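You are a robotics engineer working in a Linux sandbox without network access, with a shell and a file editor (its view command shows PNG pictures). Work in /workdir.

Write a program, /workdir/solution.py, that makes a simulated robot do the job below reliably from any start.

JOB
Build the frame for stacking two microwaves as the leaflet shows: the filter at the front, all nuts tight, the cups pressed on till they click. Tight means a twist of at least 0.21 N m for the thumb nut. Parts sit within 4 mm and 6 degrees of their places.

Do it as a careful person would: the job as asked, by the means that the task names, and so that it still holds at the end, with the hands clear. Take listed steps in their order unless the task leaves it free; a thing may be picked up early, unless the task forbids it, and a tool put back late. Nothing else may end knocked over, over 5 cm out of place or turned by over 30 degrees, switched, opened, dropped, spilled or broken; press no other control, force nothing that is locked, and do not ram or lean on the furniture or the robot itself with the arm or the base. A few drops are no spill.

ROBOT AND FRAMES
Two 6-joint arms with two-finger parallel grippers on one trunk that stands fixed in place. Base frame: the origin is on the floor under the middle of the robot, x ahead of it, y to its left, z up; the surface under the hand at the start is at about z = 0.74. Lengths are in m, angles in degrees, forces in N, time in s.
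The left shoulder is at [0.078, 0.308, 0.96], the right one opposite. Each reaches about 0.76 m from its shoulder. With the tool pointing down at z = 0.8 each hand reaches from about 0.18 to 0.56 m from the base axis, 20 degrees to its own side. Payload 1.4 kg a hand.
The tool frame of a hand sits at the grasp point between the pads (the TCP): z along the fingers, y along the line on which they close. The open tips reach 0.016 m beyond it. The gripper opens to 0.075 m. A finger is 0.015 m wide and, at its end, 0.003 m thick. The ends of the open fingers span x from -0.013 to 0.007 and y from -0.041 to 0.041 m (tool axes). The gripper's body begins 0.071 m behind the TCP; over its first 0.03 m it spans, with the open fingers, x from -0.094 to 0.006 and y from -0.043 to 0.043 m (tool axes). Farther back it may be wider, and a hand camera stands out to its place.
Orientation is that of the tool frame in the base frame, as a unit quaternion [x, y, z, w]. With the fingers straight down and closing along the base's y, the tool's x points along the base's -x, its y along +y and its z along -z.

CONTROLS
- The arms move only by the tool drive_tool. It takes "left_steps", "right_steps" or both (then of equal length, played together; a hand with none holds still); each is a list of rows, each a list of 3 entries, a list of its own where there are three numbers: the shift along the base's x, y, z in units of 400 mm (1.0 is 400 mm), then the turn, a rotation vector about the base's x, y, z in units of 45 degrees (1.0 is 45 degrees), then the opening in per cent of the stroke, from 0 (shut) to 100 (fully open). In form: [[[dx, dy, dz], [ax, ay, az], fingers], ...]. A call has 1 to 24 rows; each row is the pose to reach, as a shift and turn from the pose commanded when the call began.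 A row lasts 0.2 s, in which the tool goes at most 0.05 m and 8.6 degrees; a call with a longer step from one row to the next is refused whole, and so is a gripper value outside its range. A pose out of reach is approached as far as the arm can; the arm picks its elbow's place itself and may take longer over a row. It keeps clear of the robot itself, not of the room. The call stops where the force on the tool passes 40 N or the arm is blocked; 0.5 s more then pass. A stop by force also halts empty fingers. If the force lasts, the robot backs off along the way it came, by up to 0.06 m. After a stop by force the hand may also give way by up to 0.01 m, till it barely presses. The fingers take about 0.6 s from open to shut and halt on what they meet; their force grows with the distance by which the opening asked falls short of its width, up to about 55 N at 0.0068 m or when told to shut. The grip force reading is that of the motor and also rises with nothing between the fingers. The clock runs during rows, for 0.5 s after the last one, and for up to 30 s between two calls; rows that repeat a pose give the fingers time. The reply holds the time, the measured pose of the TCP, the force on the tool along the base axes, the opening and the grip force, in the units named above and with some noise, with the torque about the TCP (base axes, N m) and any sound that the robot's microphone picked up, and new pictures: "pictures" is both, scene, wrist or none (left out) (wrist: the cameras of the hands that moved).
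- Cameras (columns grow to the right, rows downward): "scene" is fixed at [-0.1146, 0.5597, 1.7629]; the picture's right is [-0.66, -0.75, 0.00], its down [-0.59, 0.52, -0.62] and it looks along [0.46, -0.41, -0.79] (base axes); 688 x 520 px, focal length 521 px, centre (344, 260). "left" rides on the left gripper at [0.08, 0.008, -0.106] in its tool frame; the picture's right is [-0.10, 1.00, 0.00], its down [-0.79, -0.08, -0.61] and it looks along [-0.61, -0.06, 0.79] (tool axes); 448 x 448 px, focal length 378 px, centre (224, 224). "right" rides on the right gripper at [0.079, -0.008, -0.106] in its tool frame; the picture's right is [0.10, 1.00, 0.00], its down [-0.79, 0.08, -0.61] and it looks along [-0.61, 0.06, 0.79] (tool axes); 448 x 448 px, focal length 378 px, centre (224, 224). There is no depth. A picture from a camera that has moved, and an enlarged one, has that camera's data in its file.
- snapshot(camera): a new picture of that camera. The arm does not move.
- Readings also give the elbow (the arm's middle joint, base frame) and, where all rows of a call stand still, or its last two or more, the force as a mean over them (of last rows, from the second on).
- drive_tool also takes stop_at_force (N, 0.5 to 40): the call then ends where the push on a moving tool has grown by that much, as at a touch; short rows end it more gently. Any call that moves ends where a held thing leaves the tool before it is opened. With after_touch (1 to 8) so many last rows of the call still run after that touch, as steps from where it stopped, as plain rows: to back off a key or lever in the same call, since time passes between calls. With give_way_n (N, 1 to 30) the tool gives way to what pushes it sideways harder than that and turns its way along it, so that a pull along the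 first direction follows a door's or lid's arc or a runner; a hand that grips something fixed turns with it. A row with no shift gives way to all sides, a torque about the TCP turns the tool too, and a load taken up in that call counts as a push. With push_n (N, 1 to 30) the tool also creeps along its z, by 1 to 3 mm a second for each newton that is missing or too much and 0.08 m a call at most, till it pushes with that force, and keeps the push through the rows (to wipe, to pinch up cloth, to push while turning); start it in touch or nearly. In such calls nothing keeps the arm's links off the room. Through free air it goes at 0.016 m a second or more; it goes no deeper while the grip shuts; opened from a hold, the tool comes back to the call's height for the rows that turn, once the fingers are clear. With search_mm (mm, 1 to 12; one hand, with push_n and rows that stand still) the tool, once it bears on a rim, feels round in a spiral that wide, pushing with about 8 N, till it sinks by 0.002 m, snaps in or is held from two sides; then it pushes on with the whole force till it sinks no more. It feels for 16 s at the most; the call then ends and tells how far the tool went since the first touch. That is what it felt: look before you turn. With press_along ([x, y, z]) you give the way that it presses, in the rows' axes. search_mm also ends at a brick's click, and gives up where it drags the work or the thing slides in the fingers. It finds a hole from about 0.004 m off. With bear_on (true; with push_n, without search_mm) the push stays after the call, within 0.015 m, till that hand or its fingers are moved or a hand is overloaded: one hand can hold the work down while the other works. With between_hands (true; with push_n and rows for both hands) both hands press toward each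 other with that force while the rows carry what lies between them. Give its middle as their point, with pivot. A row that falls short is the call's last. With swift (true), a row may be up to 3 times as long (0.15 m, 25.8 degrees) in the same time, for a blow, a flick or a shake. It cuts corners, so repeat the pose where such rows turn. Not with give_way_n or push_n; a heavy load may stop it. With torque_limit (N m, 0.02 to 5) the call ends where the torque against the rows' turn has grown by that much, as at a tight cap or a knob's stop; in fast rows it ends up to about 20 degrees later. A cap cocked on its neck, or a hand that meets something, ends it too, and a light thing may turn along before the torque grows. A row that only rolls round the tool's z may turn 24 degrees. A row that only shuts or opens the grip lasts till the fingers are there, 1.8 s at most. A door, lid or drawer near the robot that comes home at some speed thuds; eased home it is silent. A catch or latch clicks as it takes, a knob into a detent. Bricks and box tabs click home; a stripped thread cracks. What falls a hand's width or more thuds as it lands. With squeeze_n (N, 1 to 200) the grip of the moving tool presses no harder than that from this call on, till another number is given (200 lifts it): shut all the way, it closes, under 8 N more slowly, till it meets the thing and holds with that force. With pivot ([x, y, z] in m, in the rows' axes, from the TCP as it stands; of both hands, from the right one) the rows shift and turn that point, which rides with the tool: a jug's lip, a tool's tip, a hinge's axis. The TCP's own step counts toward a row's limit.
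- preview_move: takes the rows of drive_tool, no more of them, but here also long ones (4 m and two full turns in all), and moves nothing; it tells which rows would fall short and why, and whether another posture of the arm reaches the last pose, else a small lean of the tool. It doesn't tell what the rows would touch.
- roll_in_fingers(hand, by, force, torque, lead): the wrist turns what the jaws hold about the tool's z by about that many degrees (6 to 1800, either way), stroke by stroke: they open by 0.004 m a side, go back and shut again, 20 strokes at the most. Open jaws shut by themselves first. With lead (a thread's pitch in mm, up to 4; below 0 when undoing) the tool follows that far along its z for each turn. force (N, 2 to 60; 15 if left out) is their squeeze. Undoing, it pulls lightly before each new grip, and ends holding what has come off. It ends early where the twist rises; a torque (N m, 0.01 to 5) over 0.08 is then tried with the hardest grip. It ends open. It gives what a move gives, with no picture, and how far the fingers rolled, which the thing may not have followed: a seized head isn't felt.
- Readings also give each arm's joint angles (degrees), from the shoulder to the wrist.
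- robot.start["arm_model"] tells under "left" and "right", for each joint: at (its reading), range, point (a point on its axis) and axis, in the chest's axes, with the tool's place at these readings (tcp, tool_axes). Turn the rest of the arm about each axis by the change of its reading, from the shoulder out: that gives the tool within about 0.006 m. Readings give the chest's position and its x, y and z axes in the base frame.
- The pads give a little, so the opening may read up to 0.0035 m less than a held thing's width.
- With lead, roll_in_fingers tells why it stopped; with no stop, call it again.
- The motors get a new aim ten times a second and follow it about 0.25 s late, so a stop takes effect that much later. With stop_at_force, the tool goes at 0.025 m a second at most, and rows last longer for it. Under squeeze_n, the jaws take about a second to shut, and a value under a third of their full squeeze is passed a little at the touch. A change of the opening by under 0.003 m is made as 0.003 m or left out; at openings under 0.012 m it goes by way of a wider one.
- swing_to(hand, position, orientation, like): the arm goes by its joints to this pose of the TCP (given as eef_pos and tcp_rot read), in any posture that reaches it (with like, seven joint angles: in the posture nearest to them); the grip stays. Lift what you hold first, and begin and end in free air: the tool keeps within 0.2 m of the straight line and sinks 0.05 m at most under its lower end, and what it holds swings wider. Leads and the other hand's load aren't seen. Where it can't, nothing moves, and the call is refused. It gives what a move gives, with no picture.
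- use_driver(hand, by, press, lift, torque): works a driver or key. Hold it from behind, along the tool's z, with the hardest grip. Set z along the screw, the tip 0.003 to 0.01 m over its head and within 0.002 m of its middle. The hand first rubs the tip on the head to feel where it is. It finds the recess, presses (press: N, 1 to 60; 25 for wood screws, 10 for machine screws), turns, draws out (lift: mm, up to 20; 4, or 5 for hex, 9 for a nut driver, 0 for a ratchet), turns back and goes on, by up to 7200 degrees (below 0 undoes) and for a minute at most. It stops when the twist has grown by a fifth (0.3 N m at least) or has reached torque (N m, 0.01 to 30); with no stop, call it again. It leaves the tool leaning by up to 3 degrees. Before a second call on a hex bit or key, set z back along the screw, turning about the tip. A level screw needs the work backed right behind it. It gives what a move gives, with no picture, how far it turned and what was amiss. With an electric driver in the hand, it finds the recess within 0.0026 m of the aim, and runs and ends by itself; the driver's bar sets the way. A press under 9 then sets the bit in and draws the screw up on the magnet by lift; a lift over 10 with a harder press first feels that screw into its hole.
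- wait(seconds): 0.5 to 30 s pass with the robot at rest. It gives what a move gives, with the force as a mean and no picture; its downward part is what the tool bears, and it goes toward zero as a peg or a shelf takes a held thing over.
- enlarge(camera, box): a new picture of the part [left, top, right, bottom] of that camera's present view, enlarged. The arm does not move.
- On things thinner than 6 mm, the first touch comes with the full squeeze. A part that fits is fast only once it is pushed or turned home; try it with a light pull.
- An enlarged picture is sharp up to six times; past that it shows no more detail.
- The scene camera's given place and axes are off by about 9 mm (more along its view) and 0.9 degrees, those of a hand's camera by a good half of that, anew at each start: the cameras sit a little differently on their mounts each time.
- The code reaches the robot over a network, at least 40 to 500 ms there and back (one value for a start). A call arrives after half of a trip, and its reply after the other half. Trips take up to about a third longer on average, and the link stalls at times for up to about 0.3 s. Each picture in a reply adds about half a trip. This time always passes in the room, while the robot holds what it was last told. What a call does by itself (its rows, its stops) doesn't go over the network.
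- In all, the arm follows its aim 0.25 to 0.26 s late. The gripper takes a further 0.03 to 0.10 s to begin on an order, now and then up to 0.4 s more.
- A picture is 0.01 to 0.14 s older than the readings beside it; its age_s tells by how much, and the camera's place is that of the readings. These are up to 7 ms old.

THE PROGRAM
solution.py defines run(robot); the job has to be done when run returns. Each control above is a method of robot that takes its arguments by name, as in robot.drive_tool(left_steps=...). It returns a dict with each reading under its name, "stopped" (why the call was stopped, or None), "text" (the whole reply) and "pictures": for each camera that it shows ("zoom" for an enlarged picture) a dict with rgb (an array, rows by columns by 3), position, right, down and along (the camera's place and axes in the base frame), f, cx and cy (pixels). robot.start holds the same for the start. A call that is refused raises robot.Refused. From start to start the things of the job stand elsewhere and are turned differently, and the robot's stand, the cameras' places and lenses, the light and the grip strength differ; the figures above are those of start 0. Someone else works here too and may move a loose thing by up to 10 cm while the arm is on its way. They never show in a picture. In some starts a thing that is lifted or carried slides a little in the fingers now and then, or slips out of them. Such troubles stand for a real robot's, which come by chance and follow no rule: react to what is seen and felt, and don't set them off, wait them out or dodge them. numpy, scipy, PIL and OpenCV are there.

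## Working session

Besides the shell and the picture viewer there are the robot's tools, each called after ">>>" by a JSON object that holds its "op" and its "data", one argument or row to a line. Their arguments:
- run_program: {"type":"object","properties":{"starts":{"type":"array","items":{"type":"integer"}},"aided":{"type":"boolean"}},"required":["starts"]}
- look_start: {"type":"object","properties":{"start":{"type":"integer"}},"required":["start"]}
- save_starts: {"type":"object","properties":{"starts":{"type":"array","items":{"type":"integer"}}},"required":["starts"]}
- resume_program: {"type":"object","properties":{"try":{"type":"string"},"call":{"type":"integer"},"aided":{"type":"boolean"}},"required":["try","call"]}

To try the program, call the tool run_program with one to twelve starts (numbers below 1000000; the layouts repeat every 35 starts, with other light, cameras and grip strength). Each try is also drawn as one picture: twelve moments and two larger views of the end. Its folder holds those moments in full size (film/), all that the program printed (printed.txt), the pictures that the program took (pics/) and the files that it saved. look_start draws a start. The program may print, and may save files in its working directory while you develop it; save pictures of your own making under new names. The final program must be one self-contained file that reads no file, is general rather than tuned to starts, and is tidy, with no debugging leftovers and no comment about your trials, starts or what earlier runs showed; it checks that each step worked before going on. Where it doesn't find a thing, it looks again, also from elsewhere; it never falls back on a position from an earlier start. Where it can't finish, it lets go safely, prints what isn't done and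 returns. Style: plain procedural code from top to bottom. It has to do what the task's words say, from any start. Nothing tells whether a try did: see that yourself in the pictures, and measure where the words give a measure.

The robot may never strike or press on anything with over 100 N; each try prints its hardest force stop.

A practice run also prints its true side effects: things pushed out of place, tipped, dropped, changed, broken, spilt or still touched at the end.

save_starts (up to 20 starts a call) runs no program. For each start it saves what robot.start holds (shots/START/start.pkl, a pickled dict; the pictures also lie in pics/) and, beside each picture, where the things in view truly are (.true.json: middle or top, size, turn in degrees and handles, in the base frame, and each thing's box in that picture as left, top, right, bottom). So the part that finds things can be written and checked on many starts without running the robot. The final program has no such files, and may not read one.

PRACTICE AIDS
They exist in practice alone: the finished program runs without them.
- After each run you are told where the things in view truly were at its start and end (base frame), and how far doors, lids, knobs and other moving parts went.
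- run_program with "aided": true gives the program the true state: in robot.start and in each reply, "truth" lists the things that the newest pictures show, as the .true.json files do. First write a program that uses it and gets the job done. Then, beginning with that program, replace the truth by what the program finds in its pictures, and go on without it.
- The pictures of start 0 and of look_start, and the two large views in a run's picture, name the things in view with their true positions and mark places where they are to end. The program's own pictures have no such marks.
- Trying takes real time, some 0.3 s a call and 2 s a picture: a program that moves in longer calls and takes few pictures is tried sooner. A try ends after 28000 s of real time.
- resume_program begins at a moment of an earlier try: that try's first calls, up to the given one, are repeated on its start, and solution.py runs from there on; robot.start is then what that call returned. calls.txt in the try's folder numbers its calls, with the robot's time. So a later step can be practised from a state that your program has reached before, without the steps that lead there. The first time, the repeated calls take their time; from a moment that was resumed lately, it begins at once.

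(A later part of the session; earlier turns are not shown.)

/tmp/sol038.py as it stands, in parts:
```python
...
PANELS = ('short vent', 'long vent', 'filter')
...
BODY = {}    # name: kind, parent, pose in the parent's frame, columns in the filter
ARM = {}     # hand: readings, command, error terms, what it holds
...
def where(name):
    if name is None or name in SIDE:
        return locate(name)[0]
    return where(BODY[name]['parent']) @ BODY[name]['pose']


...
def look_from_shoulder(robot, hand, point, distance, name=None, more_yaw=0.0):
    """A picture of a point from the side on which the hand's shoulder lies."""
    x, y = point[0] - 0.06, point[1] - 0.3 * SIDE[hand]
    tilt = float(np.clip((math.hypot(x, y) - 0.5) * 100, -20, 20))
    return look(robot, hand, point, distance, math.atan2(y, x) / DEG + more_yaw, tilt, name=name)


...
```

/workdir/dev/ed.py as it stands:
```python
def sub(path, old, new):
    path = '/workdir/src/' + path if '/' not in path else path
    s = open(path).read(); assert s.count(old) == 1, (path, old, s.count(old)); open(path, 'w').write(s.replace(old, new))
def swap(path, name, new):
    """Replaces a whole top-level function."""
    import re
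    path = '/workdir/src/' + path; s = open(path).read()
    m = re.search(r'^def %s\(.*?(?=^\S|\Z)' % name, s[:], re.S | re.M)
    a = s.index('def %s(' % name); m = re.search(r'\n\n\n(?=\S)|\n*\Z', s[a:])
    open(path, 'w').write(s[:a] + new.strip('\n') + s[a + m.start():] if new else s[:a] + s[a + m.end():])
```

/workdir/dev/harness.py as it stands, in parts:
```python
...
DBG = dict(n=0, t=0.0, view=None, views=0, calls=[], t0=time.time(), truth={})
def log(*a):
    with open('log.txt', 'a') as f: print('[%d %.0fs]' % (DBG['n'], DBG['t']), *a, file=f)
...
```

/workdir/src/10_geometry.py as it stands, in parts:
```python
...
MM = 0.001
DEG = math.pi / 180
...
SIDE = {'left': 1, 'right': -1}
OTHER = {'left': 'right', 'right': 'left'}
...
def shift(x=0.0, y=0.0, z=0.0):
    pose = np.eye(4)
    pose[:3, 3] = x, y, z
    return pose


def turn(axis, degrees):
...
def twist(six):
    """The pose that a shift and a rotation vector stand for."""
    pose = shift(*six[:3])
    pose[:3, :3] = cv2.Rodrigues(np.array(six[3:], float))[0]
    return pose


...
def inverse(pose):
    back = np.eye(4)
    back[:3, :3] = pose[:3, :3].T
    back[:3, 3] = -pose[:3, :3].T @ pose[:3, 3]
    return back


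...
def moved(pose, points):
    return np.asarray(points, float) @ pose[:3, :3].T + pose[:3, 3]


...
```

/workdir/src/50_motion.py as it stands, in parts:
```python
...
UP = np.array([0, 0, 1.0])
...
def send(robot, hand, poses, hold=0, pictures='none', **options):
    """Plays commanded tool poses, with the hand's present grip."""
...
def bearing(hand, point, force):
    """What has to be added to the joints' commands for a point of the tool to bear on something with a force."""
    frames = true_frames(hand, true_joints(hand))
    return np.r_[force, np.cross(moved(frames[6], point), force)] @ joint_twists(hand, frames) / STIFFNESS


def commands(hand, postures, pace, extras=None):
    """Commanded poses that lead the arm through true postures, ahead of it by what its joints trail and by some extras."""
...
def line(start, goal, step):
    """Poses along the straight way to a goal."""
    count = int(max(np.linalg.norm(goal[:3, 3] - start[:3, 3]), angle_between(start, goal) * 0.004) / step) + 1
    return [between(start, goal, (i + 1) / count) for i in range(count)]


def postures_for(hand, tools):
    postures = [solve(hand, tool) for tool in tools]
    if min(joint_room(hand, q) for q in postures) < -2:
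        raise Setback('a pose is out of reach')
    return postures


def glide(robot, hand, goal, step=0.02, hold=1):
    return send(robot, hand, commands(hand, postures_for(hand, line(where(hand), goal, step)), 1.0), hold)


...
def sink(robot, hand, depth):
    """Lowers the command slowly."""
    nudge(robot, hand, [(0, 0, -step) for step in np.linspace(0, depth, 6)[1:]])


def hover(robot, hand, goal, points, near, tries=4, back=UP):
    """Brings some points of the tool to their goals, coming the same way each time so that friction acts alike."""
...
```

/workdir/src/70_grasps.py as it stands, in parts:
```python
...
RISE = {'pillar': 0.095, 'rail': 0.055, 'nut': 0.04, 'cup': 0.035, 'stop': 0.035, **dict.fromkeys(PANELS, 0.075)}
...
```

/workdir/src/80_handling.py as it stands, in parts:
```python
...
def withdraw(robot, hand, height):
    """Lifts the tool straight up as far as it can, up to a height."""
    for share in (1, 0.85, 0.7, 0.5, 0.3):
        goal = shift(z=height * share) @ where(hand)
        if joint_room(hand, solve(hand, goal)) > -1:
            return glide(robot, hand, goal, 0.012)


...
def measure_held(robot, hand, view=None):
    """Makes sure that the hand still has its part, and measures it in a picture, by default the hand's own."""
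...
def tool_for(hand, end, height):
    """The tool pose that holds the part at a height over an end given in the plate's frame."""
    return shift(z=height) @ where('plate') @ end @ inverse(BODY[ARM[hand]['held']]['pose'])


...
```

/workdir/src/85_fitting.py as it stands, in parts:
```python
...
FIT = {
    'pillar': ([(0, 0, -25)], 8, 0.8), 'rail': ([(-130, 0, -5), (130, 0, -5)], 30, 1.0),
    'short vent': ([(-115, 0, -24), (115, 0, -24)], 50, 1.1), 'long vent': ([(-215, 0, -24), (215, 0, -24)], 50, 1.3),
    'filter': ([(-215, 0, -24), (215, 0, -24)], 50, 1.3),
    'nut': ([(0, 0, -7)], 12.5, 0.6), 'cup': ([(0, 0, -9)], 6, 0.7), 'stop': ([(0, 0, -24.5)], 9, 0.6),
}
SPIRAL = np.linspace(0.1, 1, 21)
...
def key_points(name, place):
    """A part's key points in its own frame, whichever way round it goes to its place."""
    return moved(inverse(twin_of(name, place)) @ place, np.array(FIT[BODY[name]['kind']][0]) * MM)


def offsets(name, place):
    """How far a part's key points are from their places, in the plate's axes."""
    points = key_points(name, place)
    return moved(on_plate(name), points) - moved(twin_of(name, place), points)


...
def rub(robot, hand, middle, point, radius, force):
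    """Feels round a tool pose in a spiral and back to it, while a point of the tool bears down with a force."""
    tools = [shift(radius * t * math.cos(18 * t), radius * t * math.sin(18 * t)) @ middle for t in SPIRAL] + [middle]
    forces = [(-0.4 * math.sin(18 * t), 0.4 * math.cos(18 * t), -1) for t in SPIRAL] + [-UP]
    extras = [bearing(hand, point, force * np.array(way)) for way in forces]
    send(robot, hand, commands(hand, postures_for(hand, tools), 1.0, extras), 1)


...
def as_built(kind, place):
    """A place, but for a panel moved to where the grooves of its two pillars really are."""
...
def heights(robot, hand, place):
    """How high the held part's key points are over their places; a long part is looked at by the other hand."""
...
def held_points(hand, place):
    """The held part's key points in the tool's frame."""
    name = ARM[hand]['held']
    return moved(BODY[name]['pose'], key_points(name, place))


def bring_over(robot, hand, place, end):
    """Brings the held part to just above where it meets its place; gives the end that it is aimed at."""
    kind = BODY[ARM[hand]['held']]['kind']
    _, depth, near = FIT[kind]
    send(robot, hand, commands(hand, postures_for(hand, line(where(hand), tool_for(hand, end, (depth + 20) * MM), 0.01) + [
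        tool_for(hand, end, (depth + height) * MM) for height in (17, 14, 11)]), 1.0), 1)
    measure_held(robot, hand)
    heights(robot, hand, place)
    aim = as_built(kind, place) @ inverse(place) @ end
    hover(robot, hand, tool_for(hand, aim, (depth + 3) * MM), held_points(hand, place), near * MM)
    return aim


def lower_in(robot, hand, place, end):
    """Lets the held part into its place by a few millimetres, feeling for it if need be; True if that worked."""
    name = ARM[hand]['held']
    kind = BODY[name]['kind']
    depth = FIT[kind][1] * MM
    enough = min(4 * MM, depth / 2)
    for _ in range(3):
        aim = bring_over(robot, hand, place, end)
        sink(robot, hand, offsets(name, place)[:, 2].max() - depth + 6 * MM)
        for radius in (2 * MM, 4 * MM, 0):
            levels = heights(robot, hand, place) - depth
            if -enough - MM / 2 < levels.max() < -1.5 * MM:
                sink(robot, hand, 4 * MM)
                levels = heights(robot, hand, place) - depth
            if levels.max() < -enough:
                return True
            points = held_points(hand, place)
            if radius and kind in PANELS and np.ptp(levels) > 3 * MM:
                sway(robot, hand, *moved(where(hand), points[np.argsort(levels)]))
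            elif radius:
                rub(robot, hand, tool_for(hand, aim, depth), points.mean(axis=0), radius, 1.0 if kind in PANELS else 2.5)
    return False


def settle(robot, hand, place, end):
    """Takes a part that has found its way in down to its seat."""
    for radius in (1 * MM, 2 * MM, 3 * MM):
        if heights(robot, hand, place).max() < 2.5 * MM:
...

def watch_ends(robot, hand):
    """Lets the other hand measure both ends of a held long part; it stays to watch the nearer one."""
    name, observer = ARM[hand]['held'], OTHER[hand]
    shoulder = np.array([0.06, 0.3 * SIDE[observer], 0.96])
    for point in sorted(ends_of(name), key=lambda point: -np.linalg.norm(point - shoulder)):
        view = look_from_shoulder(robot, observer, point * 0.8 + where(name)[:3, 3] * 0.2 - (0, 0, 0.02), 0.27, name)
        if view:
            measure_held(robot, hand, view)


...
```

```bash
cd /workdir; cat src/90_job.py src/45_discover.py; ls dev; cat dev/harness.py
```

```text
# ---------------------------------------------------------------- the job

def corners(x, z):
    return [shift(s * x, y, z) for y in (0.23, -0.23) for s in (1, -1)]


def sides(x, z):
    return [shift(x, y, z) for y in (0.23, -0.23)]


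# The leaflet's steps, with the places in the plate's frame; its x axis points away from the front.
STEPS = [(kind, place) for kind, places in (
    ('pillar', corners(0.13, 0.028)),
    ('long vent', [shift(0.13, 0, 0.027) @ turn(2, 90)]),
    ('short vent', sides(0, 0.027)),
    ('filter', [shift(-0.13, 0, 0.027) @ turn(2, 90)]),
    ('rail', sides(0, 0.058)),
    ('nut', corners(0.13, 0.07075)),
    ('cup', corners(0.18, 0.0725)),
    ('stop', sides(0.21675, 0.0785)),
) for place in places]
# How far over its place a part rests before it is made fast, and what makes it fast.
FASTENING = {'nut': (7.3 * MM, tighten), 'cup': (MM, press_on)}


def hands_for(place):
    return [hand for hand in SIDE if SIDE[hand] * place[1, 3] > -0.1]


def holder():
    return next((hand for hand in SIDE if ARM[hand]['held']), None)


def put_on(robot, kind, place):
    """Fetches a part of a kind and brings it to rest at a place on the plate; gives its name."""
    for _ in range(4):
        hand = holder() or pick(robot, find(robot, kind, place), place, hands_for(place))
        end = reachable_end(hand, goal_choices(ARM[hand]['held'], place))
        if end is not None:
            return (fit_small if kind in COLOUR else fit_long)(robot, hand, place, end)
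        set_down(robot, hand, place)
    raise Setback('a %s cannot be taken so that it fits' % kind)


def back_off(robot):
    """Frees the empty hands from whatever they may touch."""
    for hand, arm in ARM.items():
        if not arm['held'] and clearance(hand, true_joints(hand), obstacles(hand), tool_balls(arm['opening'])) < 0:
            with contextlib.suppress(Setback):
                relax(robot, hand)
                if arm['grip'] == 0 and arm['opening'] > 2 * MM:
                    set_grip(robot, hand, arm['opening'] + 0.012, 1)
                withdraw(robot, hand, 0.05)


def install(robot, kind, place):
    """Does one step of the leaflet, beginning anew after a setback, and with a new grasp after three with the same."""
    proud, fasten = FASTENING.get(kind, (0.0, None))
    name, in_hand = None, 0
    for tries_left in range(11, -1, -1):
        try:
            if in_hand == 3:
                set_down(robot, holder(), place)
            name = name or put_on(robot, kind, place @ shift(z=proud))
            if fasten:
                hand = hands_for(place)[0]
                fasten(robot, hand, name, place)
                loosen(name, spread(0.3, 0.3, 1, 1, 1, 0))
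                accept(name, place, check_seat(snapshot(robot, hand), name, place))
            return
        except Setback as setback:
            dbg_log('SETBACK', setback)  #dbg
            dbg_setback()  #dbg
            back_off(robot)
            name = name if name in built() else None
            in_hand = in_hand % 3 + 1 if holder() else 0
            if not tries_left:
                raise setback


def bring_stop_near(robot, place):
    """Moves a stop onto the plate if the finished frame would leave no way to take and fit it; True if there is one."""
    frame = [placed(planes, where('plate') @ spot) for kind, spot in STEPS if kind != 'stop'
             for planes in SHAPE[kind]['solids']]
    for _ in range(6):
        try:
            if not holder():
                name = find(robot, 'stop', place)
                if choose_grasp(name, hands_for(place), goal_choices(name, place), frame):
                    return True
                pick(robot, name, place, SIDE, relay=True)
            set_down(robot, holder(), place)
        except Setback as setback:
            dbg_log('SETBACK', setback)  #dbg
            back_off(robot)
            if 'out of reach' in str(setback) and not holder():
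                break
    return False


def get_bearings(robot):
    """Calibrates on the plate and finds the parts, beginning anew after a setback."""
    for tries_left in range(2, -1, -1):
        try:
            calibrate(robot)
            return survey(robot)
        except Setback as setback:
            dbg_log('SETBACK', setback)  #dbg
            for name in things():
                forget(name)
            if not tries_left:
                raise setback


def run(robot):
    start_filter(robot.start)
    left, awkward = list(STEPS), [place for kind, place in STEPS if kind == 'stop']
    JOB.update(left=left, awkward=awkward); was = resumed(robot); left, awkward = JOB.setdefault('left', STEPS[len(JOB.get('parts', ())):]), JOB['awkward']  #dbg
    try:
        get_bearings(robot)
        while left:
            kind, place = left[0]
            checkpoint(robot, '%d %s' % (len(STEPS) - len(left) + 1, kind))  #dbg
            if len(STEPS) - len(left) in (0, 5, 7, 8, 9):
                awkward[:] = [spot for spot in awkward if not bring_stop_near(robot, spot)]
            install(robot, kind, place)
            left.pop(0)
        print('The frame is built.')
        log('ALL DONE')  #dbg
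    except Setback as setback:
        print('Stopped because %s. Not fitted: %s.' % (setback, ', '.join(kind for kind, _ in left)))
        log('FAILED', setback)  #dbg
        with contextlib.suppress(Setback):
            if holder():
                set_down(robot, holder(), left[0][1])
    except Exception:  #dbg
        log('FAILED', traceback.format_exc())  #dbg
    for hand in SIDE:
        with contextlib.suppress(Setback):
            park(robot, hand)


# ---------------------------------------------------------------- finding the small parts by their colour

COLOUR = {'pillar': 'blue', 'nut': 'orange', 'cup': 'black', 'stop': 'red'}
# The ways in which each kind can rest on a level top, the usual one first.
PANEL_RESTS = [shift(z=0.032), shift(z=0.0015) @ turn(0, 90)]
RESTS = {
    'pillar': [shift(z=0.025), shift(z=0.02) @ turn(0, 90)],
    'nut': [shift(z=0.00725), shift(z=0.0145) @ turn(0, 90), shift(z=0.00725) @ turn(0, 180)],
    'cup': [shift(z=0.009), shift(z=0.02) @ turn(0, 90)],
    'stop': [shift(z=0.0245), shift(z=0.007) @ turn(1, 90), shift(z=0.018) @ turn(0, 90), shift(z=0.0245) @ turn(0, 180)],
    'rail': [shift(z=0.025), shift(z=0.005)], 'short vent': PANEL_RESTS, 'long vent': PANEL_RESTS, 'filter': PANEL_RESTS,
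}
COMPASS = ring(0, 0, 0, 1, 16)[:-1, :2]


def new_name(kind):
    return next('%s %d' % (kind, number) for number in range(1, 99) if '%s %d' % (kind, number) not in BODY)


def carried(poses, points):
    """The points as each of several poses places them."""
    return points @ poses[:, :3, :3].transpose(0, 2, 1) + poses[:, None, :3, 3]


def outlines(view, kind, poses):
    """For poses in the camera's frame: the pixel of the part's middle, and the steps from it to its outline."""
    pixels = project(view, carried(poses, SHAPE[kind]['corners']))
    rims = np.take_along_axis(pixels, np.argmax(pixels @ COMPASS.T, axis=1)[:, :, None], axis=1)
    middles = project(view, poses[:, None, :3, 3])
    return middles, np.concatenate([rims, (rims + np.roll(rims, 1, axis=1)) / 2], axis=1) - middles


def sample(image, pixels):
    return cv2.remap(image, np.float32(pixels - 0.5), None, cv2.INTER_LINEAR, borderMode=cv2.BORDER_REPLICATE)


def colour_share(view, name, pose, rings=(0.45, 0.8)):
    """How much of a part at this pose in the room shows its colour, and how much of it is in sight."""
    kind, camera = BODY[name]['kind'], where(view['camera'])
    local = inverse(camera) @ pose
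    middles, steps = outlines(view, kind, local[None])
    pixels = np.concatenate([middles + steps * share for share in rings], axis=1)
    points = np.c_[(pixels[0] - view['centre']) / view['f'], np.ones(pixels.shape[1])] * local[2, 3]
    seen = in_picture(view, points) & in_sight(view, moved(camera, points), name)
    return sample(colour_mask(view, COLOUR[kind]), pixels)[0][seen].sum() / max(seen.sum(), 1), seen.mean()


def rest_guesses(view, kind, pixels):
    """For each way of resting, the pose on the table whose outline best fits the colour round some pixels."""
    mask = cv2.GaussianBlur(colour_mask(view, COLOUR[kind]), (0, 0), 1.5)
    back, level, guesses = inverse(where(view['camera'])), TABLE + 0.004, []
    for rest in RESTS[kind]:
        places = on_level(view, pixels[RANDOM.integers(len(pixels), size=300)], level + rest[2, 3])
        tries = np.c_[places[:, :2], RANDOM.normal((level, 0, 0, 0), (0, 0.02, 0.02, 9), (300, 4))]
        for scatter in (1, 0.6, 0.35, 0.2):
            poses = np.tile(np.eye(4), (len(tries), 1, 1))
            poses[:, :3, :3] = Rotation.from_euler('ZYX', tries[:, :2:-1]).as_matrix()
            poses[:, :3, 3] = tries[:, :3]
            middles, steps = outlines(view, kind, back @ poses @ rest)
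            scores = sum(weight * sample(mask, middles + steps * share).mean(axis=1)
                         for share, weight in ((0.5, 0.3), (0.88, 0.7), (1.14, -0.6)))
            scores -= np.sum((tries[:, 3:5] / 0.9) ** 2, axis=1) + ((tries[:, 2] - level) / 0.05) ** 2
            order = np.argsort(-scores)
            tries = np.repeat(tries[order[:10]], 15, axis=0)
            tries[np.arange(150) % 15 > 0] += RANDOM.normal(0, (0.004, 0.004, 0.003, 0.1, 0.1, 0.3), (140, 6)) * scatter
        guesses.append((scores[order[0]] + 0.08 * (not guesses), poses[order[0]] @ rest))
    return sorted(guesses, key=lambda guess: -guess[0])


def enter_part(view, kind, pixels):
    """Fits a new part of this kind round some pixels, and enters it if it is borne out."""
    name, guesses, fits = new_name(kind), rest_guesses(view, kind, pixels), []
    for score, pose in guesses:
        if score > max(0.8 if kind == 'cup' else 0.55, guesses[0][0] - 0.2):
            put_body(name, kind, None, pose, spread(5, 5, 5, 8, 8, 8))
            fit = match(view, name, [pose], spread(1.5, 1.5, 1.5, 5, 5, 5))
            if fit:
                fits.append((fit['support'] + score, pose, fit))
    if fits:
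        _, pose, fit = max(fits, key=lambda entry: entry[0])
        put_body(name, kind, None, pose, spread(5, 5, 5, 8, 8, 8))
        pose = where(view['camera']) @ fit['pose']
        share, seen = colour_share(view, name, pose)
        beside = colour_share(view, name, pose, (1.2, 1.35))[0]
        found = fit['support'] > 0.6 and share > 0.8 and seen > 0.7 and beside < (0.25 if kind == 'cup' else 0.45)
        dbg_sight(view, name, dict(fit, note='new %s share %.2f seen %.2f beside %.2f' % (['%.2f' % g[0] for g in guesses], share, seen, beside)), found)  #dbg
        if found:
            fuse(name, view['camera'], fit['pose'], fit['information'], fit['pull'])
            return
    if name in BODY:
        forget(name)


def loose(kind):
    return [name for name, body in BODY.items() if body['kind'] == kind and body['parent'] is None]


def review(view, kinds=COLOUR):
    """Brings the loose small parts up to date: measures them, forgets those that are gone, enters new ones."""
    eye = where(view['camera'])[:3, 3]
    for kind in kinds:
        for name in loose(kind):
            if colour_share(view, name, where(name))[1] > 0.6:
                sight(view, name, support=0.45)
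                if colour_share(view, name, where(name))[0] < 0.7:
                    forget(name)
        pixels = np.argwhere(colour_mask(view, COLOUR[kind])[2::4, 2::4])[:, ::-1] * 4 + 2.5
        points = on_level(view, pixels, TABLE + 0.012)
        keep = (np.abs(points - (0.47, 0, TABLE)) < (0.37, 0.85, 1)).all(axis=1) & (np.linalg.norm(points - eye, axis=1) < 0.6)
        if kind == 'stop':
            keep &= (np.abs(moved(inverse(where('plate')), points)[:, :2] - (-0.09, 0)) > (0.036, 0.086)).any(axis=1)
        for _ in range(6):
            keep[keep] = in_sight(view, points[keep])
            if keep.sum() < 8 or not FILTER['free']:
                break
            gaps = np.linalg.norm(points[keep][::keep.sum() // 200 + 1, None] - points, axis=2)
            near = gaps[np.argmax((keep & (gaps < 0.015)).sum(axis=1) - 0.3 * (keep & (gaps < 0.05)).sum(axis=1))]
            if (keep & (near < 0.02)).sum() >= 6:
                enter_part(view, kind, pixels[keep & (near < 0.02)])
            keep &= near > 0.025


# ---------------------------------------------------------------- finding the rails and panels by their edges

def evidence_in(view):
    """What a view tells for and against edges, by direction and pixel, with its straight lines and dark places."""
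    grid = np.dstack(np.meshgrid(*map(np.arange, view['size']))) + np.float32(0.5)
    near = 1 / (1 + np.sum((edge_map(view) - grid) ** 2, axis=3, dtype=np.float32) / 6)
    coarse = grid[4::8, 4::8]
    clear = in_sight(view, on_level(view, coarse.reshape(-1, 2), TABLE + 0.04)).reshape(coarse.shape[:2])
    clear = cv2.erode(cv2.resize(np.float32(clear), view['size']), np.ones((7, 7)), borderValue=0)
    lines = cv2.HoughLinesP(view['contours'] * np.uint8(clear), 1, DEG / 2, 35, minLineLength=45, maxLineGap=4)
    return dict(edges=np.float16([(layer - cv2.blur(layer, (31, 31)) - 0.12) * clear for layer in near]),
                dark=(colour_mask(view, 'black') - 0.5) * clear, pose=where(view['camera']),
                lines=[[on_level(view, ends.reshape(2, 2) + 0.5, level) for level in (0, 1e-3)]
                       for ends in (lines if lines is not None else ())],
                **{key: view[key] for key in ('f', 'centre', 'size')})


def long_scores(seen, kind, rest, poses):
    """How well one view's evidence bears out a long part at each of some places."""
    form = SHAPE[kind]
    heights = moved(rest, form['points'])[:, 2]
    odds = np.random.default_rng(0).random(len(heights)) * np.bincount(form['groups'])[form['groups']] ** 0.4
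    pick = np.argsort(odds + 99 * (heights < heights.min() + MM / 2))[:200]
    local = inverse(seen['pose']) @ poses @ rest
    pixels = project(seen, carried(local, form['points'][pick]))
    steps = project(seen, carried(local, form['points'][pick] + form['tangents'][pick] * MM)) - pixels
    direction = np.round(np.arctan2(-steps[..., 0], steps[..., 1]) / math.pi * 12).astype(int) % 12
    column, row = np.moveaxis(np.clip(pixels, 0, seen['size'] - 1).astype(int), 2, 0)
    scores = seen['edges'][direction, row, column].mean(axis=1, dtype=float)
    if kind == 'filter':
        inside = project(seen, carried(local, block(np.linspace(-0.21, 0.21, 30), (0,), (-0.005, 0.018))))
        column, row = np.moveaxis(np.clip(inside, 0, seen['size'] - 1).astype(int), 2, 0)
        scores += 0.4 * seen['dark'][row, column].mean(axis=1)
    return scores


def long_guess(evidence, kind, rest, near, reach):
    """The best place for a long part within a reach (along, across, degrees) of a place, with its score."""
    corners = moved(rest, SHAPE[kind]['corners'][:8])
    offsets = block(np.arange(-0.6, 0.6, 0.008) * SHAPE[kind]['size'], np.unique(corners[:, 1]), (corners[:, 2].max(),))
    places = [np.zeros((0, 4, 4))]
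    for seen in evidence:
        poses = [np.zeros((0, 4, 4))]
        for low, high in seen['lines']:
            a, b = low + (high - low) * (TABLE + offsets[0, 2]) / 1e-3
            for flip in (0, 180):
                line = shift(*(a + b) / 2) @ turn(2, math.atan2(b[1] - a[1], b[0] - a[0]) / DEG + flip)
                if angle_between(line, near) < reach[2]:
                    centres = moved(line, -offsets)
                    centres = centres[(np.abs(moved(inverse(near), centres)[:, :2]) < reach[:2]).all(axis=1)]
                    poses.append(np.tile(line, (len(centres), 1, 1)))
                    poses[-1][:, :3, 3] = centres
        poses = np.concatenate(poses)
        places.append(poses[np.argsort(-long_scores(seen, kind, rest, poses))[:150]])
    places = np.concatenate(places)
    for scatter in (1, 0.7, 0.4, 0.3) if len(places) else ():
        scores = sum(long_scores(seen, kind, rest, places) for seen in evidence)
        best = places[np.argsort(-scores)[:20]]
        places = np.array([pose @ twist(RANDOM.normal(0, (0.003, 0.002, 0.001, 0, 0, 0.012)) * scatter * (i > 0))
                           for pose in best for i in range(15)])
    return (scores.max(), best[0] @ rest) if len(places) else (0.0, None)


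base0.py
base1.py
build.py
cal.py
cal0.py
cal1.py
cal2.py
cal3.py
calls.py
dims.py
e1.py
e10.py
e11.py
e12.py
e13.py
e14.py
e15.py
e16.py
e17.py
e18.py
e2.py
e20.py
e21.py
e22.py
e3.py
e4.py
e5.py
e6.py
e7.py
e8.py
e9.py
ed.py
expnut.py
fits.py
harness.py
herr.py
jl.py
kin.py
lag.py
lg.sh
lib.py
mont.py
moves.py
pred.py
prof.py
rect0.py
resume.txt
show.py
slips.py
sum.py
t10.py
t11.py
t12.py
t13.py
t14.py
t15.py
t16.py
t17.py
t18.py
t19.py
t2.py
t20.py
t21.py
t22.py
t23.py
t24.py
t25.py
t26.py
t27.py
t28.py
t29.py
t3.py
t30.py
t31.py
t32.py
t4.py
t5.py
t6.py
t7.py
t8.py
t9.py
t_cal.py
tab.py
terms.py
tru.py
vis0.py
# ---- development harness
import os, pickle, time, json, copy, traceback
np.set_printoptions(precision=4, suppress=True, linewidth=220)
DBG = dict(n=0, t=0.0, view=None, views=0, calls=[], t0=time.time(), truth={})
def log(*a):
    with open('log.txt', 'a') as f: print('[%d %.0fs]' % (DBG['n'], DBG['t']), *a, file=f)
def fmt(six): return '(%s | %s)' % (' '.join('%.2f' % v for v in six[:3] / MM), ' '.join('%.2f' % v for v in six[3:] / DEG))
def state():
    n = max(b['columns'].stop for b in BODY.values())
    return copy.deepcopy(dict(BODY=BODY, ARM=ARM, cov=FILTER['cov'][:n, :n][np.triu_indices(n)], used=n, free=FILTER['free'], JOB=globals().get('JOB')))
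def restore(s):
    s = copy.deepcopy(s); n = s['used']
    for t, k in ((BODY, 'BODY'), (ARM, 'ARM')): t.clear(); t.update(s[k])
    C = np.zeros((SIZE, SIZE)); C[np.triu_indices(n)] = s['cov']; C = C + C.T - np.diag(np.diag(C))
    FILTER.clear(); FILTER.update(cov=C, free=s['free'])
    if s.get('JOB') is not None and 'JOB' in globals(): JOB.clear(); JOB.update(s['JOB'])
def dbg_call(control, arguments, reply):
    DBG['n'] += 1; DBG['t'] = reply.get('t', DBG['t'])
    tr = reply.get('truth')
    if tr: DBG['truth'] = tr
    if 'left_eef_pos' in reply:
        rec = dict(n=DBG['n'], t=DBG['t'], control=control, args=arguments, text=reply['text'] if reply['stopped'] or control != 'wait' else '',
                   arms={h: dict(q=a['q'], read=a['read'], command=a['command'], force=a['force'], torque=reply[h + '_wrist_torque'], opening=a['opening'], squeeze=a['squeeze'], held=a['held']) for h, a in ARM.items()})
        with open('calls.pkl', 'ab') as f: pickle.dump(rec, f)
    odd = [l for l in reply['text'].split('\n') if not re_reading(l)]
    if reply.get('stopped') or (odd and control not in ('snapshot', 'enlarge', 'preview_move')): log('  REPLY', control, reply.get('stopped'), odd)
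def re_reading(l): return not l.strip() or l.split(':')[0].strip() in ('t', 'chest position', 'chest axes', 'truth') or l.startswith(('left_', 'right_')) or 'joints allow a turn' in l or l.startswith('stops so far')
def dbg_view(view):
    if 'id' not in view:
        view['id'] = '%04d' % DBG['n']; os.makedirs('v', exist_ok=True)
        pickle.dump(dict(state=state(), truth=DBG['truth'], camera=view['camera'], f=view['f'], centre=view['centre'], png=cv2.imencode('.png', view['rgb'])[1]), open('v/%s.pkl' % view['id'], 'wb'))
def dbg_sight(view, name, fit, found):
    dbg_view(view)
    if not fit: return
    d = untwist(inverse(inverse(where(view['camera'])) @ where(name)) @ fit['pose'])
    log('  see', view['id'], view['camera'][:5], name, 'OK ' if found else 'BAD', 'sup %.2f n %d sur %.1f' % (fit['support'], fit['count'], fit['surprise']), fmt(d), fit.get('note', ''))
    with open('v/%s.fit' % view['id'], 'ab') as f: pickle.dump(dict(name=name, kind=BODY[name]['kind'], found=found, **fit), f)
def checkpoint(robot, tag):
    call(robot, 'wait', seconds=0.5); os.makedirs('ck', exist_ok=True)
    pickle.dump(dict(state=state(), n=DBG['n'], t=DBG['t']), open('ck/%04d_t%d_%s.pkl' % (DBG['n'], round(DBG['t'] * 10), tag.replace(' ', '_')), 'wb')); log('CHECKPOINT', tag, 'real %.0f' % (time.time() - DBG['t0']))
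def resumed(robot):
    if robot.start.get('t', 0) < 0.2: return False
    DBG['resumed'] = True
    import glob
    for f in sorted(glob.glob('/workdir/runs/*/ck/*.pkl'), reverse=True):
        if '_t%d_' % round(robot.start['t'] * 10) not in f and ('_t' in os.path.basename(f)[4:6] or not f.startswith('/workdir/runs/038')): continue
        c = pickle.load(open(f, 'rb'))
        if abs(c['t'] - robot.start['t']) > 0.3 or any(np.abs(a['read'][:3, 3] - robot.start[h + '_eef_pos']).max() > 0.003 for h, a in c['state']['ARM'].items()): continue
        restore(c['state']); DBG['n'] = c['n']; DBG['t'] = c['t']; take_readings(robot.start)
        log('RESUMED', f, c['t'], robot.start['t']); return True
    raise RuntimeError('no checkpoint')
def truths(name, src=None):
    tr = DBG['truth'] if src is None else src
    tr = tr['things'] if isinstance(tr, dict) else tr
    return [t for t in tr if t['name'] == name]
def dbg_log(*a): log(*a)
def dbg_hover(hand, goal, off): log('   hover', (off / MM).round(1).tolist(), '%.2f' % angle_between(where(hand), goal))
def dbg_parts():
    log('PARTS', [len(loose(k)) for k in COLOUR], '; '.join('%s %s T%.0f' % (n, (where(n)[:3, 3] / MM).round().astype(int).tolist(), math.degrees(math.acos(min(1, where(n)[2, 2])))) for n in sorted(things())))
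DBG['setbacks'] = 0; DBG['max_setbacks'] = 99
def dbg_setback():
    DBG['setbacks'] += 1
    if DBG['setbacks'] > DBG['max_setbacks']: raise RuntimeError('too many setbacks')
JOB = {}
DBG['max_setbacks'] = 16
_start_filter = start_filter
def start_filter(start):
    if start.get('t', 0) < 0.2: _start_filter(start)
_get_bearings = get_bearings
def get_bearings(robot):
    if not DBG.get('resumed'): _get_bearings(robot); dbg_parts()
```

View /workdir/start0/pics/000_scene.png

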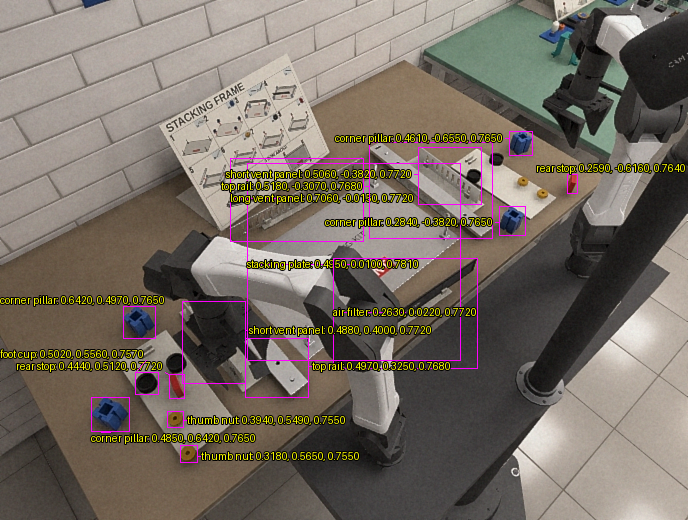

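```bash
cd /workdir; cat dev/ed.py dev/build.py dev/lg.sh dev/tru.py dev/show.py; ls runs | tail -30; for r in 041_start36 041_start37 041_start39 041_start44 038_start3; do echo == $r; grep -E "grasp long vent|PARTS" runs/$r/log.txt | cut -c1-260 | head -4; done
```

```text
def sub(path, old, new):
    path = '/workdir/src/' + path if '/' not in path else path
    s = open(path).read(); assert s.count(old) == 1, (path, old, s.count(old)); open(path, 'w').write(s.replace(old, new))
def swap(path, name, new):
    """Replaces a whole top-level function."""
    import re
    path = '/workdir/src/' + path; s = open(path).read()
    m = re.search(r'^def %s\(.*?(?=^\S|\Z)' % name, s[:], re.S | re.M)
    a = s.index('def %s(' % name); m = re.search(r'\n\n\n(?=\S)|\n*\Z', s[a:])
    open(path, 'w').write(s[:a] + new.strip('\n') + s[a + m.start():] if new else s[:a] + s[a + m.end():])
import sys, glob, re
parts = sorted(glob.glob('/workdir/src/*.py'))
src = ''.join(open(p).read() for p in parts)
if sys.argv[1] == 'final':
    src = re.sub(r',\n\s+dbg=\(.*\)\)  #dbg\n', ')\n', src)
    src = ''.join(l for l in src.splitlines(True) if not l.rstrip().endswith('#dbg')).rstrip() + '\n'
else:
    src += open('/workdir/dev/harness.py').read()
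    for extra in sys.argv[1:]:
        if extra != 'dev': src += '\n' + open('/workdir/dev/' + extra + '.py').read()
open('/workdir/solution.py', 'w').write(src); compile(src, 'solution.py', 'exec'); print(len(src.splitlines()), 'lines')
#!/bin/bash
# lg.sh run from to [pattern of see lines to keep]
d=$(ls -d /workdir/runs/$1* | head -1)
awk -v a=${2:-0} -v b=${3:-99999} -v p="${4:-NOTHING}" '{n=substr($1,2)+0} /^\[/{keep=(n>=a&&n<=b)} keep&&($3!="see"||$0~p)&&($3!="hover"||"hover"~p){print}' $d/log.txt | sed 's/  */ /g; s/array//g; s/\([0-9]\.[0-9][0-9]\)[0-9]*/\1/g' | cut -c1-150
import sys
exec(open('/workdir/dev/lib.py').read())
# tru.py run from to kind : estimate (after nothing fused) against truth, both in the plate's frame
run, a, b, kind = sys.argv[1], int(sys.argv[2]), int(sys.argv[3]), sys.argv[4]
for i in view_ids(run):
    if a <= i <= b:
        v = load_view(run, i); tr = pickle.load(open('%s/v/%04d.pkl' % (rundir(run), i), 'rb')).get('truth') or []
        tr = tr['things'] if isinstance(tr, dict) else tr
        P = [t for t in tr if t['name'] == 'stacking plate']
        if P: TP = shift(*P[0]['centre'][:2], TABLE) @ turn(2, (P[0]['yaw'] + 45) % 90 - 45)
        for n in things():
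            if n.startswith(kind) and (BODY[n]['parent'] in SIDE or n == kind) and 'TP' in globals():
                e = on_plate(n); c = [t for t in tr if t['name'] == TRUE_NAME[BODY[n]['kind']]]
                if not c: continue
                t = min(c, key=lambda t: np.linalg.norm(moved(inverse(TP), t['centre']) - e[:3, 3]))
                print(i, v['camera'][0], n, 'est', (e[:3, 3] / MM).round(1), 'yaw %.0f tilt %.0f' % (math.atan2(e[1, 0], e[0, 0]) / DEG, math.acos(abs(e[2, 2])) / DEG), 'true', (moved(inverse(TP), t['centre']) / MM).round(1), t['yaw'] - (P[0]['yaw'] + 45) % 90 + 45 if P else t['yaw'], t['tilt'])
import sys
exec(open('/workdir/dev/lib.py').read())
run, cols, sc = sys.argv[1], int(sys.argv[2]), float(sys.argv[3]); imgs = []
for a in sys.argv[4:]:
    ids = [i for i in view_ids(run) if int(a.split('-')[0]) <= i <= int(a.split('-')[-1])]
    for i in ids:
        v = load_view(run, i); imgs.append(overlay(v, many('%s/v/%04d.fit' % (rundir(run), i)), sc))
sheet(imgs, cols)
027_start0
028_start0
029_start0
030_start0
031_start0
032_start0
033_start0
034_start0
034_start12
034_start16
034_start2
034_start3
034_start4
034_start7
034_start8
035_start7
036_start7
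037_start16
038_start16
038_start3
038_start5
038_start7
039_start16
040_start16
041_start35
041_start36
041_start37
041_start39
041_start41
041_start44
== 041_start36
[73 164s] PARTS [4, 2, 4, 1] cup 1 [458, -472, 754] T1; cup 2 [458, -543, 754] T1; cup 3 [455, 476, 757] T1; cup 4 [443, 549, 758] T1; filter 1 [216, 63, 771] T0; long vent 1 [664, -34, 773] T0; nut 1 [370, 561, 756] T1; nut 2 [366, -540, 753] T1; pillar 1 [32
[277 694s] grasp long vent 1 22 12.2 ('right', 'steep 46', 3, 'lean 27', array([-9.,  0., 23.]), array([ 13.,  77.,  46.,  22.,  60., 105.]))
[280 705s] grasp long vent 1 22 12.1 ('right', 'steep 45', 3, 'lean 27', array([-9.,  0., 23.]), array([ 13.,  78.,  45.,  24.,  59., 105.]))
== 041_start37
[73 131s] PARTS [4, 4, 4, 2] cup 1 [465, -545, 757] T1; cup 2 [485, -474, 756] T1; cup 3 [518, 471, 755] T0; cup 4 [521, 541, 755] T0; filter 1 [223, -111, 773] T0; long vent 1 [678, -2, 770] T0; nut 1 [373, -541, 756] T1; nut 2 [309, -541, 753] T2; nut 3 [431
[179 342s] grasp long vent 1 22 13.9 ('left', 'steep 63', 3, 'lean 21', array([12.,  0., 26.]), array([ 18.,  77.,  43.,  10.,  46., -54.]))
[181 346s] grasp long vent 1 22 13.9 ('left', 'steep 63', 3, 'lean 24', array([12.,  0., 26.]), array([ 18.,  75.,  48.,   5.,  47., -55.]))
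[264 490s] grasp long vent 1 22 7.3 ('right', 'steep 35', 3, 'lean 9', array([-9.,  0., 23.]), array([ 17.,  71.,  47.,  44.,  60., 109.]))
== 041_start39
[73 137s] PARTS [4, 2, 4, 2] cup 1 [456, -490, 755] T0; cup 2 [437, -547, 755] T0; cup 3 [450, 465, 755] T1; cup 4 [451, 535, 756] T1; filter 1 [212, -49, 770] T0; long vent 1 [659, -74, 772] T0; nut 1 [347, -546, 751] T2; nut 2 [347, 540, 755] T4; pillar 1 [6
[163 313s] grasp long vent 1 22 10.1 ('right', 'steep 36', 3, 'lean 27', array([-5.,  0., 23.]), array([12., 72., 47., 31., 71., 97.]))
[166 322s] grasp long vent 1 22 9.9 ('right', 'steep 36', 3, 'lean 27', array([-5.,  0., 23.]), array([12., 72., 47., 31., 71., 97.]))
[288 575s] grasp long vent 1 22 2.3 ('right', 'steep 30', 3, 'lean 0', array([-7., -0., 18.]), array([ 19.,  64.,  58.,  47.,  62., 111.]))
== 041_start44
[73 144s] PARTS [4, 3, 4, 2] cup 1 [423, -548, 757] T1; cup 2 [443, -473, 757] T1; cup 3 [498, 512, 754] T0; cup 4 [491, 451, 754] T1; filter 1 [216, -64, 771] T0; long vent 1 [653, -48, 773] T0; nut 1 [353, -540, 754] T2; nut 2 [335, 517, 752] T1; nut 3 [401,
[303 694s] grasp long vent 1 22 11.7 ('left', 'steep 62', 3, 'lean 21', array([12.,  0., 26.]), array([ 22.,  75.,  47.,   8.,  47., -52.]))
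[305 699s] grasp long vent 1 22 12.2 ('left', 'steep 63', 3, 'lean 24', array([12.,  0., 26.]), array([ 22.,  75.,  48.,   6.,  47., -52.]))
== 038_start3
[110 153s] PARTS [4, 4, 4, 2] cup 1 [479, -424, 754] T0; cup 2 [468, -357, 754] T0; cup 3 [479, 577, 754] T0; cup 4 [461, 660, 754] T1; filter 1 [227, 99, 772] T0; long vent 1 [681, 137, 771] T0; nut 1 [235, -476, 751] T11; nut 2 [379, -444, 753] T4; nut 3 [32
[307 581s] grasp long vent 1 22 10.7 ('left', 'steep 35', 3, 'lean 27', array([-5.,  0., 23.]), array([ 5., 72., 47., 31., 71., 96.]))
[311 588s] grasp long vent 1 22 11.1 ('left', 'steep 36', 3, 'lean 30', array([-5.,  0., 18.]), array([ 6., 73., 48., 29., 71., 96.]))
[408 762s] grasp long vent 1 22 4.9 ('left', 'steep 27', 3, 'lean 6', array([-5.,  0., 18.]), array([ 7., 68., 51., 52., 65., 97.]))
```

```bash
cd /workdir; cat > /tmp/e.py <<'EOF'
exec(open('/workdir/dev/ed.py').read())
F='85_fitting.py'
swap(F,'sway','''
def sway(robot, hand, middle, point, hinge, reach):
    """Feels sideways for a groove with one end of a panel, ever wider, turning about the other end."""
    lever = np.linalg.norm(point - hinge)
    pivot = shift(*moved(middle, hinge))
    tools = [pivot @ turn(2, reach / lever / DEG * t * math.sin(4 * math.pi * t)) @ inverse(pivot) @ middle for t in SPIRAL]
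    extras = [bearing(hand, point, -0.8 * UP)] * len(tools)
    send(robot, hand, commands(hand, postures_for(hand, tools), 1.0, extras), 1)
''')
swap(F,'bring_over','''
def bring_over(robot, hand, place, end):
    """Brings the held part to a little above where it meets its place, and measures it there."""
    depth = FIT[BODY[ARM[hand]['held']]['kind']][1]
    send(robot, hand, commands(hand, postures_for(hand, line(where(hand), tool_for(hand, end, (depth + 20) * MM), 0.01) + [
        tool_for(hand, end, (depth + height) * MM) for height in (17, 14, 11)]), 1.0), 1)
    measure_held(robot, hand)
    heights(robot, hand, place)


def let_in(robot, hand, place, end, which):
    """Lets some key points of the held part in by a few millimetres, feeling for the way if need be; True if that worked."""
    name = ARM[hand]['held']
    kind = BODY[name]['kind']
    depth, near = FIT[kind][1] * MM, FIT[kind][2] * MM
    enough = min(4 * MM, depth / 2)
    hover(robot, hand, tool_for(hand, end, depth + 3 * MM), held_points(hand, place)[which], near)
    sink(robot, hand, offsets(name, place)[which, 2].max() - depth + 6 * MM)
    for reach in (2 * MM, 4 * MM, 0):
        level = heights(robot, hand, place)[which].max() - depth
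        if -enough - MM / 2 < level < -1.5 * MM:
            sink(robot, hand, 4 * MM)
            level = heights(robot, hand, place)[which].max() - depth
        if level < -enough:
            return True
        points = held_points(hand, place)
        if reach and kind in PANELS:
            sway(robot, hand, tool_for(hand, end, depth), points[which[0]], points[1 - which[0]], 1.5 * reach)
        elif reach:
            rub(robot, hand, tool_for(hand, end, depth), points.mean(axis=0), reach, 2.5)
    return False


def watch(robot, hand, point):
    """Lets the other hand measure a held long part near one of its points, and stay there."""
    name = ARM[hand]['held']
    view = look_from_shoulder(robot, OTHER[hand], moved(where(name), point * (0.8, 0, 0.8)), 0.27, name)
    if view:
        measure_held(robot, hand, view)


def far_end_first(hand, place):
    """The numbers of a held long part's ends, beginning with the one that is farther from the other hand's shoulder."""
    points = moved(where(hand), held_points(hand, place))
    return np.argsort(-np.linalg.norm(points - (0.06, 0.3 * SIDE[OTHER[hand]], 0.96), axis=1))


def thread_in(robot, hand, place, end):
    """Lets a panel into its grooves aslant, one end after the other, each short of its groove's bottom; True if that worked."""
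    name = ARM[hand]['held']
    order = far_end_first(hand, place)
    for index, s in zip(order, (1, -1)):
        watch(robot, hand, key_points(name, place)[index])
        aim = as_built(BODY[name]['kind'], place) @ inverse(place) @ end
        low, high = moved(aim, key_points(name, place)[order])
        span, middle = np.linalg.norm(low - high), shift(*(low + high) / 2)
        toward = (low - high) / span
        slant = twist(np.r_[s * (9 * MM * UP - 2 * MM * toward), np.cross(UP, toward) * 18 * MM / span])
        aim = middle @ slant @ inverse(middle) @ aim
        if index == order[0]:
            bring_over(robot, hand, place, aim)
        if not let_in(robot, hand, place, aim, [index]):
            return False
    return True
''')
swap(F,'lower_in','''
def lower_in(robot, hand, place, end):
    """Lets the held part a few millimetres into its place, in three attempts at most; True if that worked."""
    kind = BODY[ARM[hand]['held']]['kind']
    for _ in range(3):
        if kind in PANELS:
            if thread_in(robot, hand, place, end):
                return True
            glide(robot, hand, tool_for(hand, end, RISE[kind]), 0.008)
        else:
            bring_over(robot, hand, place, end)
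            if let_in(robot, hand, place, end, list(range(len(FIT[kind][0])))):
                return True
    return False
''')
swap(F,'watch_ends','')
sub(F,'''    watch_ends(robot, hand)
    if not lower_in(robot, hand, place, end):
        withdraw(robot, hand, RISE[kind] - depth)
''','''    for index in far_end_first(hand, place)[::-1] if kind in PANELS else far_end_first(hand, place):
        if kind not in PANELS or index != far_end_first(hand, place)[0]:
            watch(robot, hand, key_points(name, place)[index])
    if not lower_in(robot, hand, place, end):
        glide(robot, hand, tool_for(hand, end, RISE[kind]), 0.008)
''')
sub(F,'''    for index in far_end_first(hand, place)[::-1] if kind in PANELS else far_end_first(hand, place):
        if kind not in PANELS or index != far_end_first(hand, place)[0]:
            watch(robot, hand, key_points(name, place)[index])
''','''    for index in far_end_first(hand, place)[kind in PANELS:]:
        watch(robot, hand, key_points(name, place)[index])
''')
EOF
python3 /tmp/e.py; cat > dev/one.py <<'EOF'
# stop after some steps
DBG['max_setbacks'] = 3
_install = install
def install(robot, kind, place):
    DBG['done'] = DBG.get('done', 0) + 1
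    if DBG['done'] > 1: raise RuntimeError('enough')
    _install(robot, kind, place); log('STEP DONE', kind)
EOF
python3 dev/build.py dev one; grep -n "def " src/85_fitting.py; ls runs/041_start36/ck runs/041_start37/ck runs/041_start39/ck runs/041_start44/ck runs/038_start3/ck
```

```text
2456 lines
14:def on_plate(name):
18:def twin_of(name, place):
24:def key_points(name, place):
29:def offsets(name, place):
35:def is_seated(name, place):
40:def rub(robot, hand, middle, point, radius, force):
48:def sway(robot, hand, middle, point, hinge, reach):
57:def as_built(kind, place):
71:def heights(robot, hand, place):
80:def held_points(hand, place):
86:def bring_over(robot, hand, place, end):
95:def let_in(robot, hand, place, end, which):
118:def watch(robot, hand, point):
126:def far_end_first(hand, place):
132:def thread_in(robot, hand, place, end):
151:def lower_in(robot, hand, place, end):
166:def settle(robot, hand, place, end):
174:def check_seat(view, name, place):
182:def accept(name, place, seated):
190:def fit_small(robot, hand, place, end):
205:def pressing_pose(hand, name, spot):
215:def touch(robot, hand, name, spot):
227:def tamp(robot, name, place):
245:def fit_long(robot, hand, place, end):
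274:def all_known(kind):
278:def find(robot, kind, place):
301:def find_long(robot, kind, place):
runs/038_start3/ck:
0111_surveyed.pkl
0173_1_pillar.pkl
0208_2_pillar.pkl
0239_3_pillar.pkl
0300_4_pillar.pkl

runs/041_start36/ck:
0074_t1699_1_pillar.pkl
0181_t4502_2_pillar.pkl
0203_t5024_3_pillar.pkl
0250_t6326_4_pillar.pkl
0272_t6819_5_long_vent.pkl

runs/041_start37/ck:
0074_t1368_1_pillar.pkl
0107_t2017_2_pillar.pkl
0128_t2430_3_pillar.pkl
0152_t2873_4_pillar.pkl
0174_t3306_5_long_vent.pkl

runs/041_start39/ck:
0074_t1416_1_pillar.pkl
0095_t1812_2_pillar.pkl
0115_t2182_3_pillar.pkl
0137_t2621_4_pillar.pkl
0158_t3004_5_long_vent.pkl

runs/041_start44/ck:
0074_t1499_1_pillar.pkl
0119_t2485_2_pillar.pkl
0142_t2948_3_pillar.pkl
0277_t6389_4_pillar.pkl
0298_t6820_5_long_vent.pkl
```

>>> {"op": "resume_program", "data": {
  "try": "041_start36",
  "call": 272,
  "aided": true
}}

```text
start 36: the program ran to its end; ended at 830 s after 61 calls; force stops 0; side effects: none; picture: runs/042_start36/film.png
truly, at the start (base frame, m): stacking plate middle [0.438, 0.003, 0.781], turned -86.0 degrees; air filter middle [0.215, 0.063, 0.772], turned -95.0 degrees; short vent panel middle [0.492, 0.398, 0.772], turned -2.0 degrees; top rail middle [0.497, 0.322, 0.768], turned -92.0 degrees; rear stop middle [0.77, 0.434, 0.764], turned 3.0 degrees; corner pillar middle [0.219, 0.579, 0.765], turned -117.0 degrees; corner pillar middle [0.315, 0.467, 0.773], turned 24.0 degrees; long vent panel middle [0.662, -0.039, 0.772], turned -92.0 degrees; short vent panel middle [0.466, -0.396, 0.772], turned -2.0 degrees; top rail middle [0.478, -0.321, 0.768], turned -92.0 degrees; rear stop middle [0.222, -0.556, 0.764], turned -29.0 degrees; corner pillar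 middle [0.489, -0.636, 0.765], turned -14.0 degrees; corner pillar middle [0.311, -0.641, 0.765], turned -34.0 degrees; thumb nut middle [0.298, 0.537, 0.755], turned -90.0 degrees; foot cup middle [0.442, 0.543, 0.757], turned 24.0 degrees; thumb nut middle [0.369, 0.555, 0.755], turned 13.0 degrees
truly, at the end (base frame, m): stacking plate middle [0.438, 0.003, 0.781], turned -86.0 degrees; air filter middle [0.215, 0.063, 0.772], turned -95.0 degrees; short vent panel middle [0.492, 0.398, 0.772], turned -2.0 degrees; top rail middle [0.497, 0.322, 0.768], turned -92.0 degrees; rear stop middle [0.461, 0.081, 0.768], turned -86.0 degrees; corner pillar middle [0.293, 0.223, 0.769], turned -86.0 degrees; corner pillar middle [0.553, 0.24, 0.769], turned 95.0 degrees; long vent panel middle [0.569, 0.011, 0.768], turned -86.0 degrees; short vent panel middle [0.466, -0.396, 0.772], turned -2.0 degrees; top rail middle [0.478, -0.321, 0.768], turned -92.0 degrees; rear stop middle [0.222, -0.556, 0.764], turned -29.0 degrees; corner pillar middle [0.583, -0.219, 0.769], turned 4.0 degrees; corner pillar middle [0.323, -0.236, 0.769], turned 3.0 degrees; thumb nut middle [0.298, 0.537, 0.755], turned -90.0 degrees; foot cup middle [0.442, 0.543, 0.757], turned 24.0 degrees; thumb nut middle [0.369, 0.555, 0.755], turned 13.0 degrees
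```

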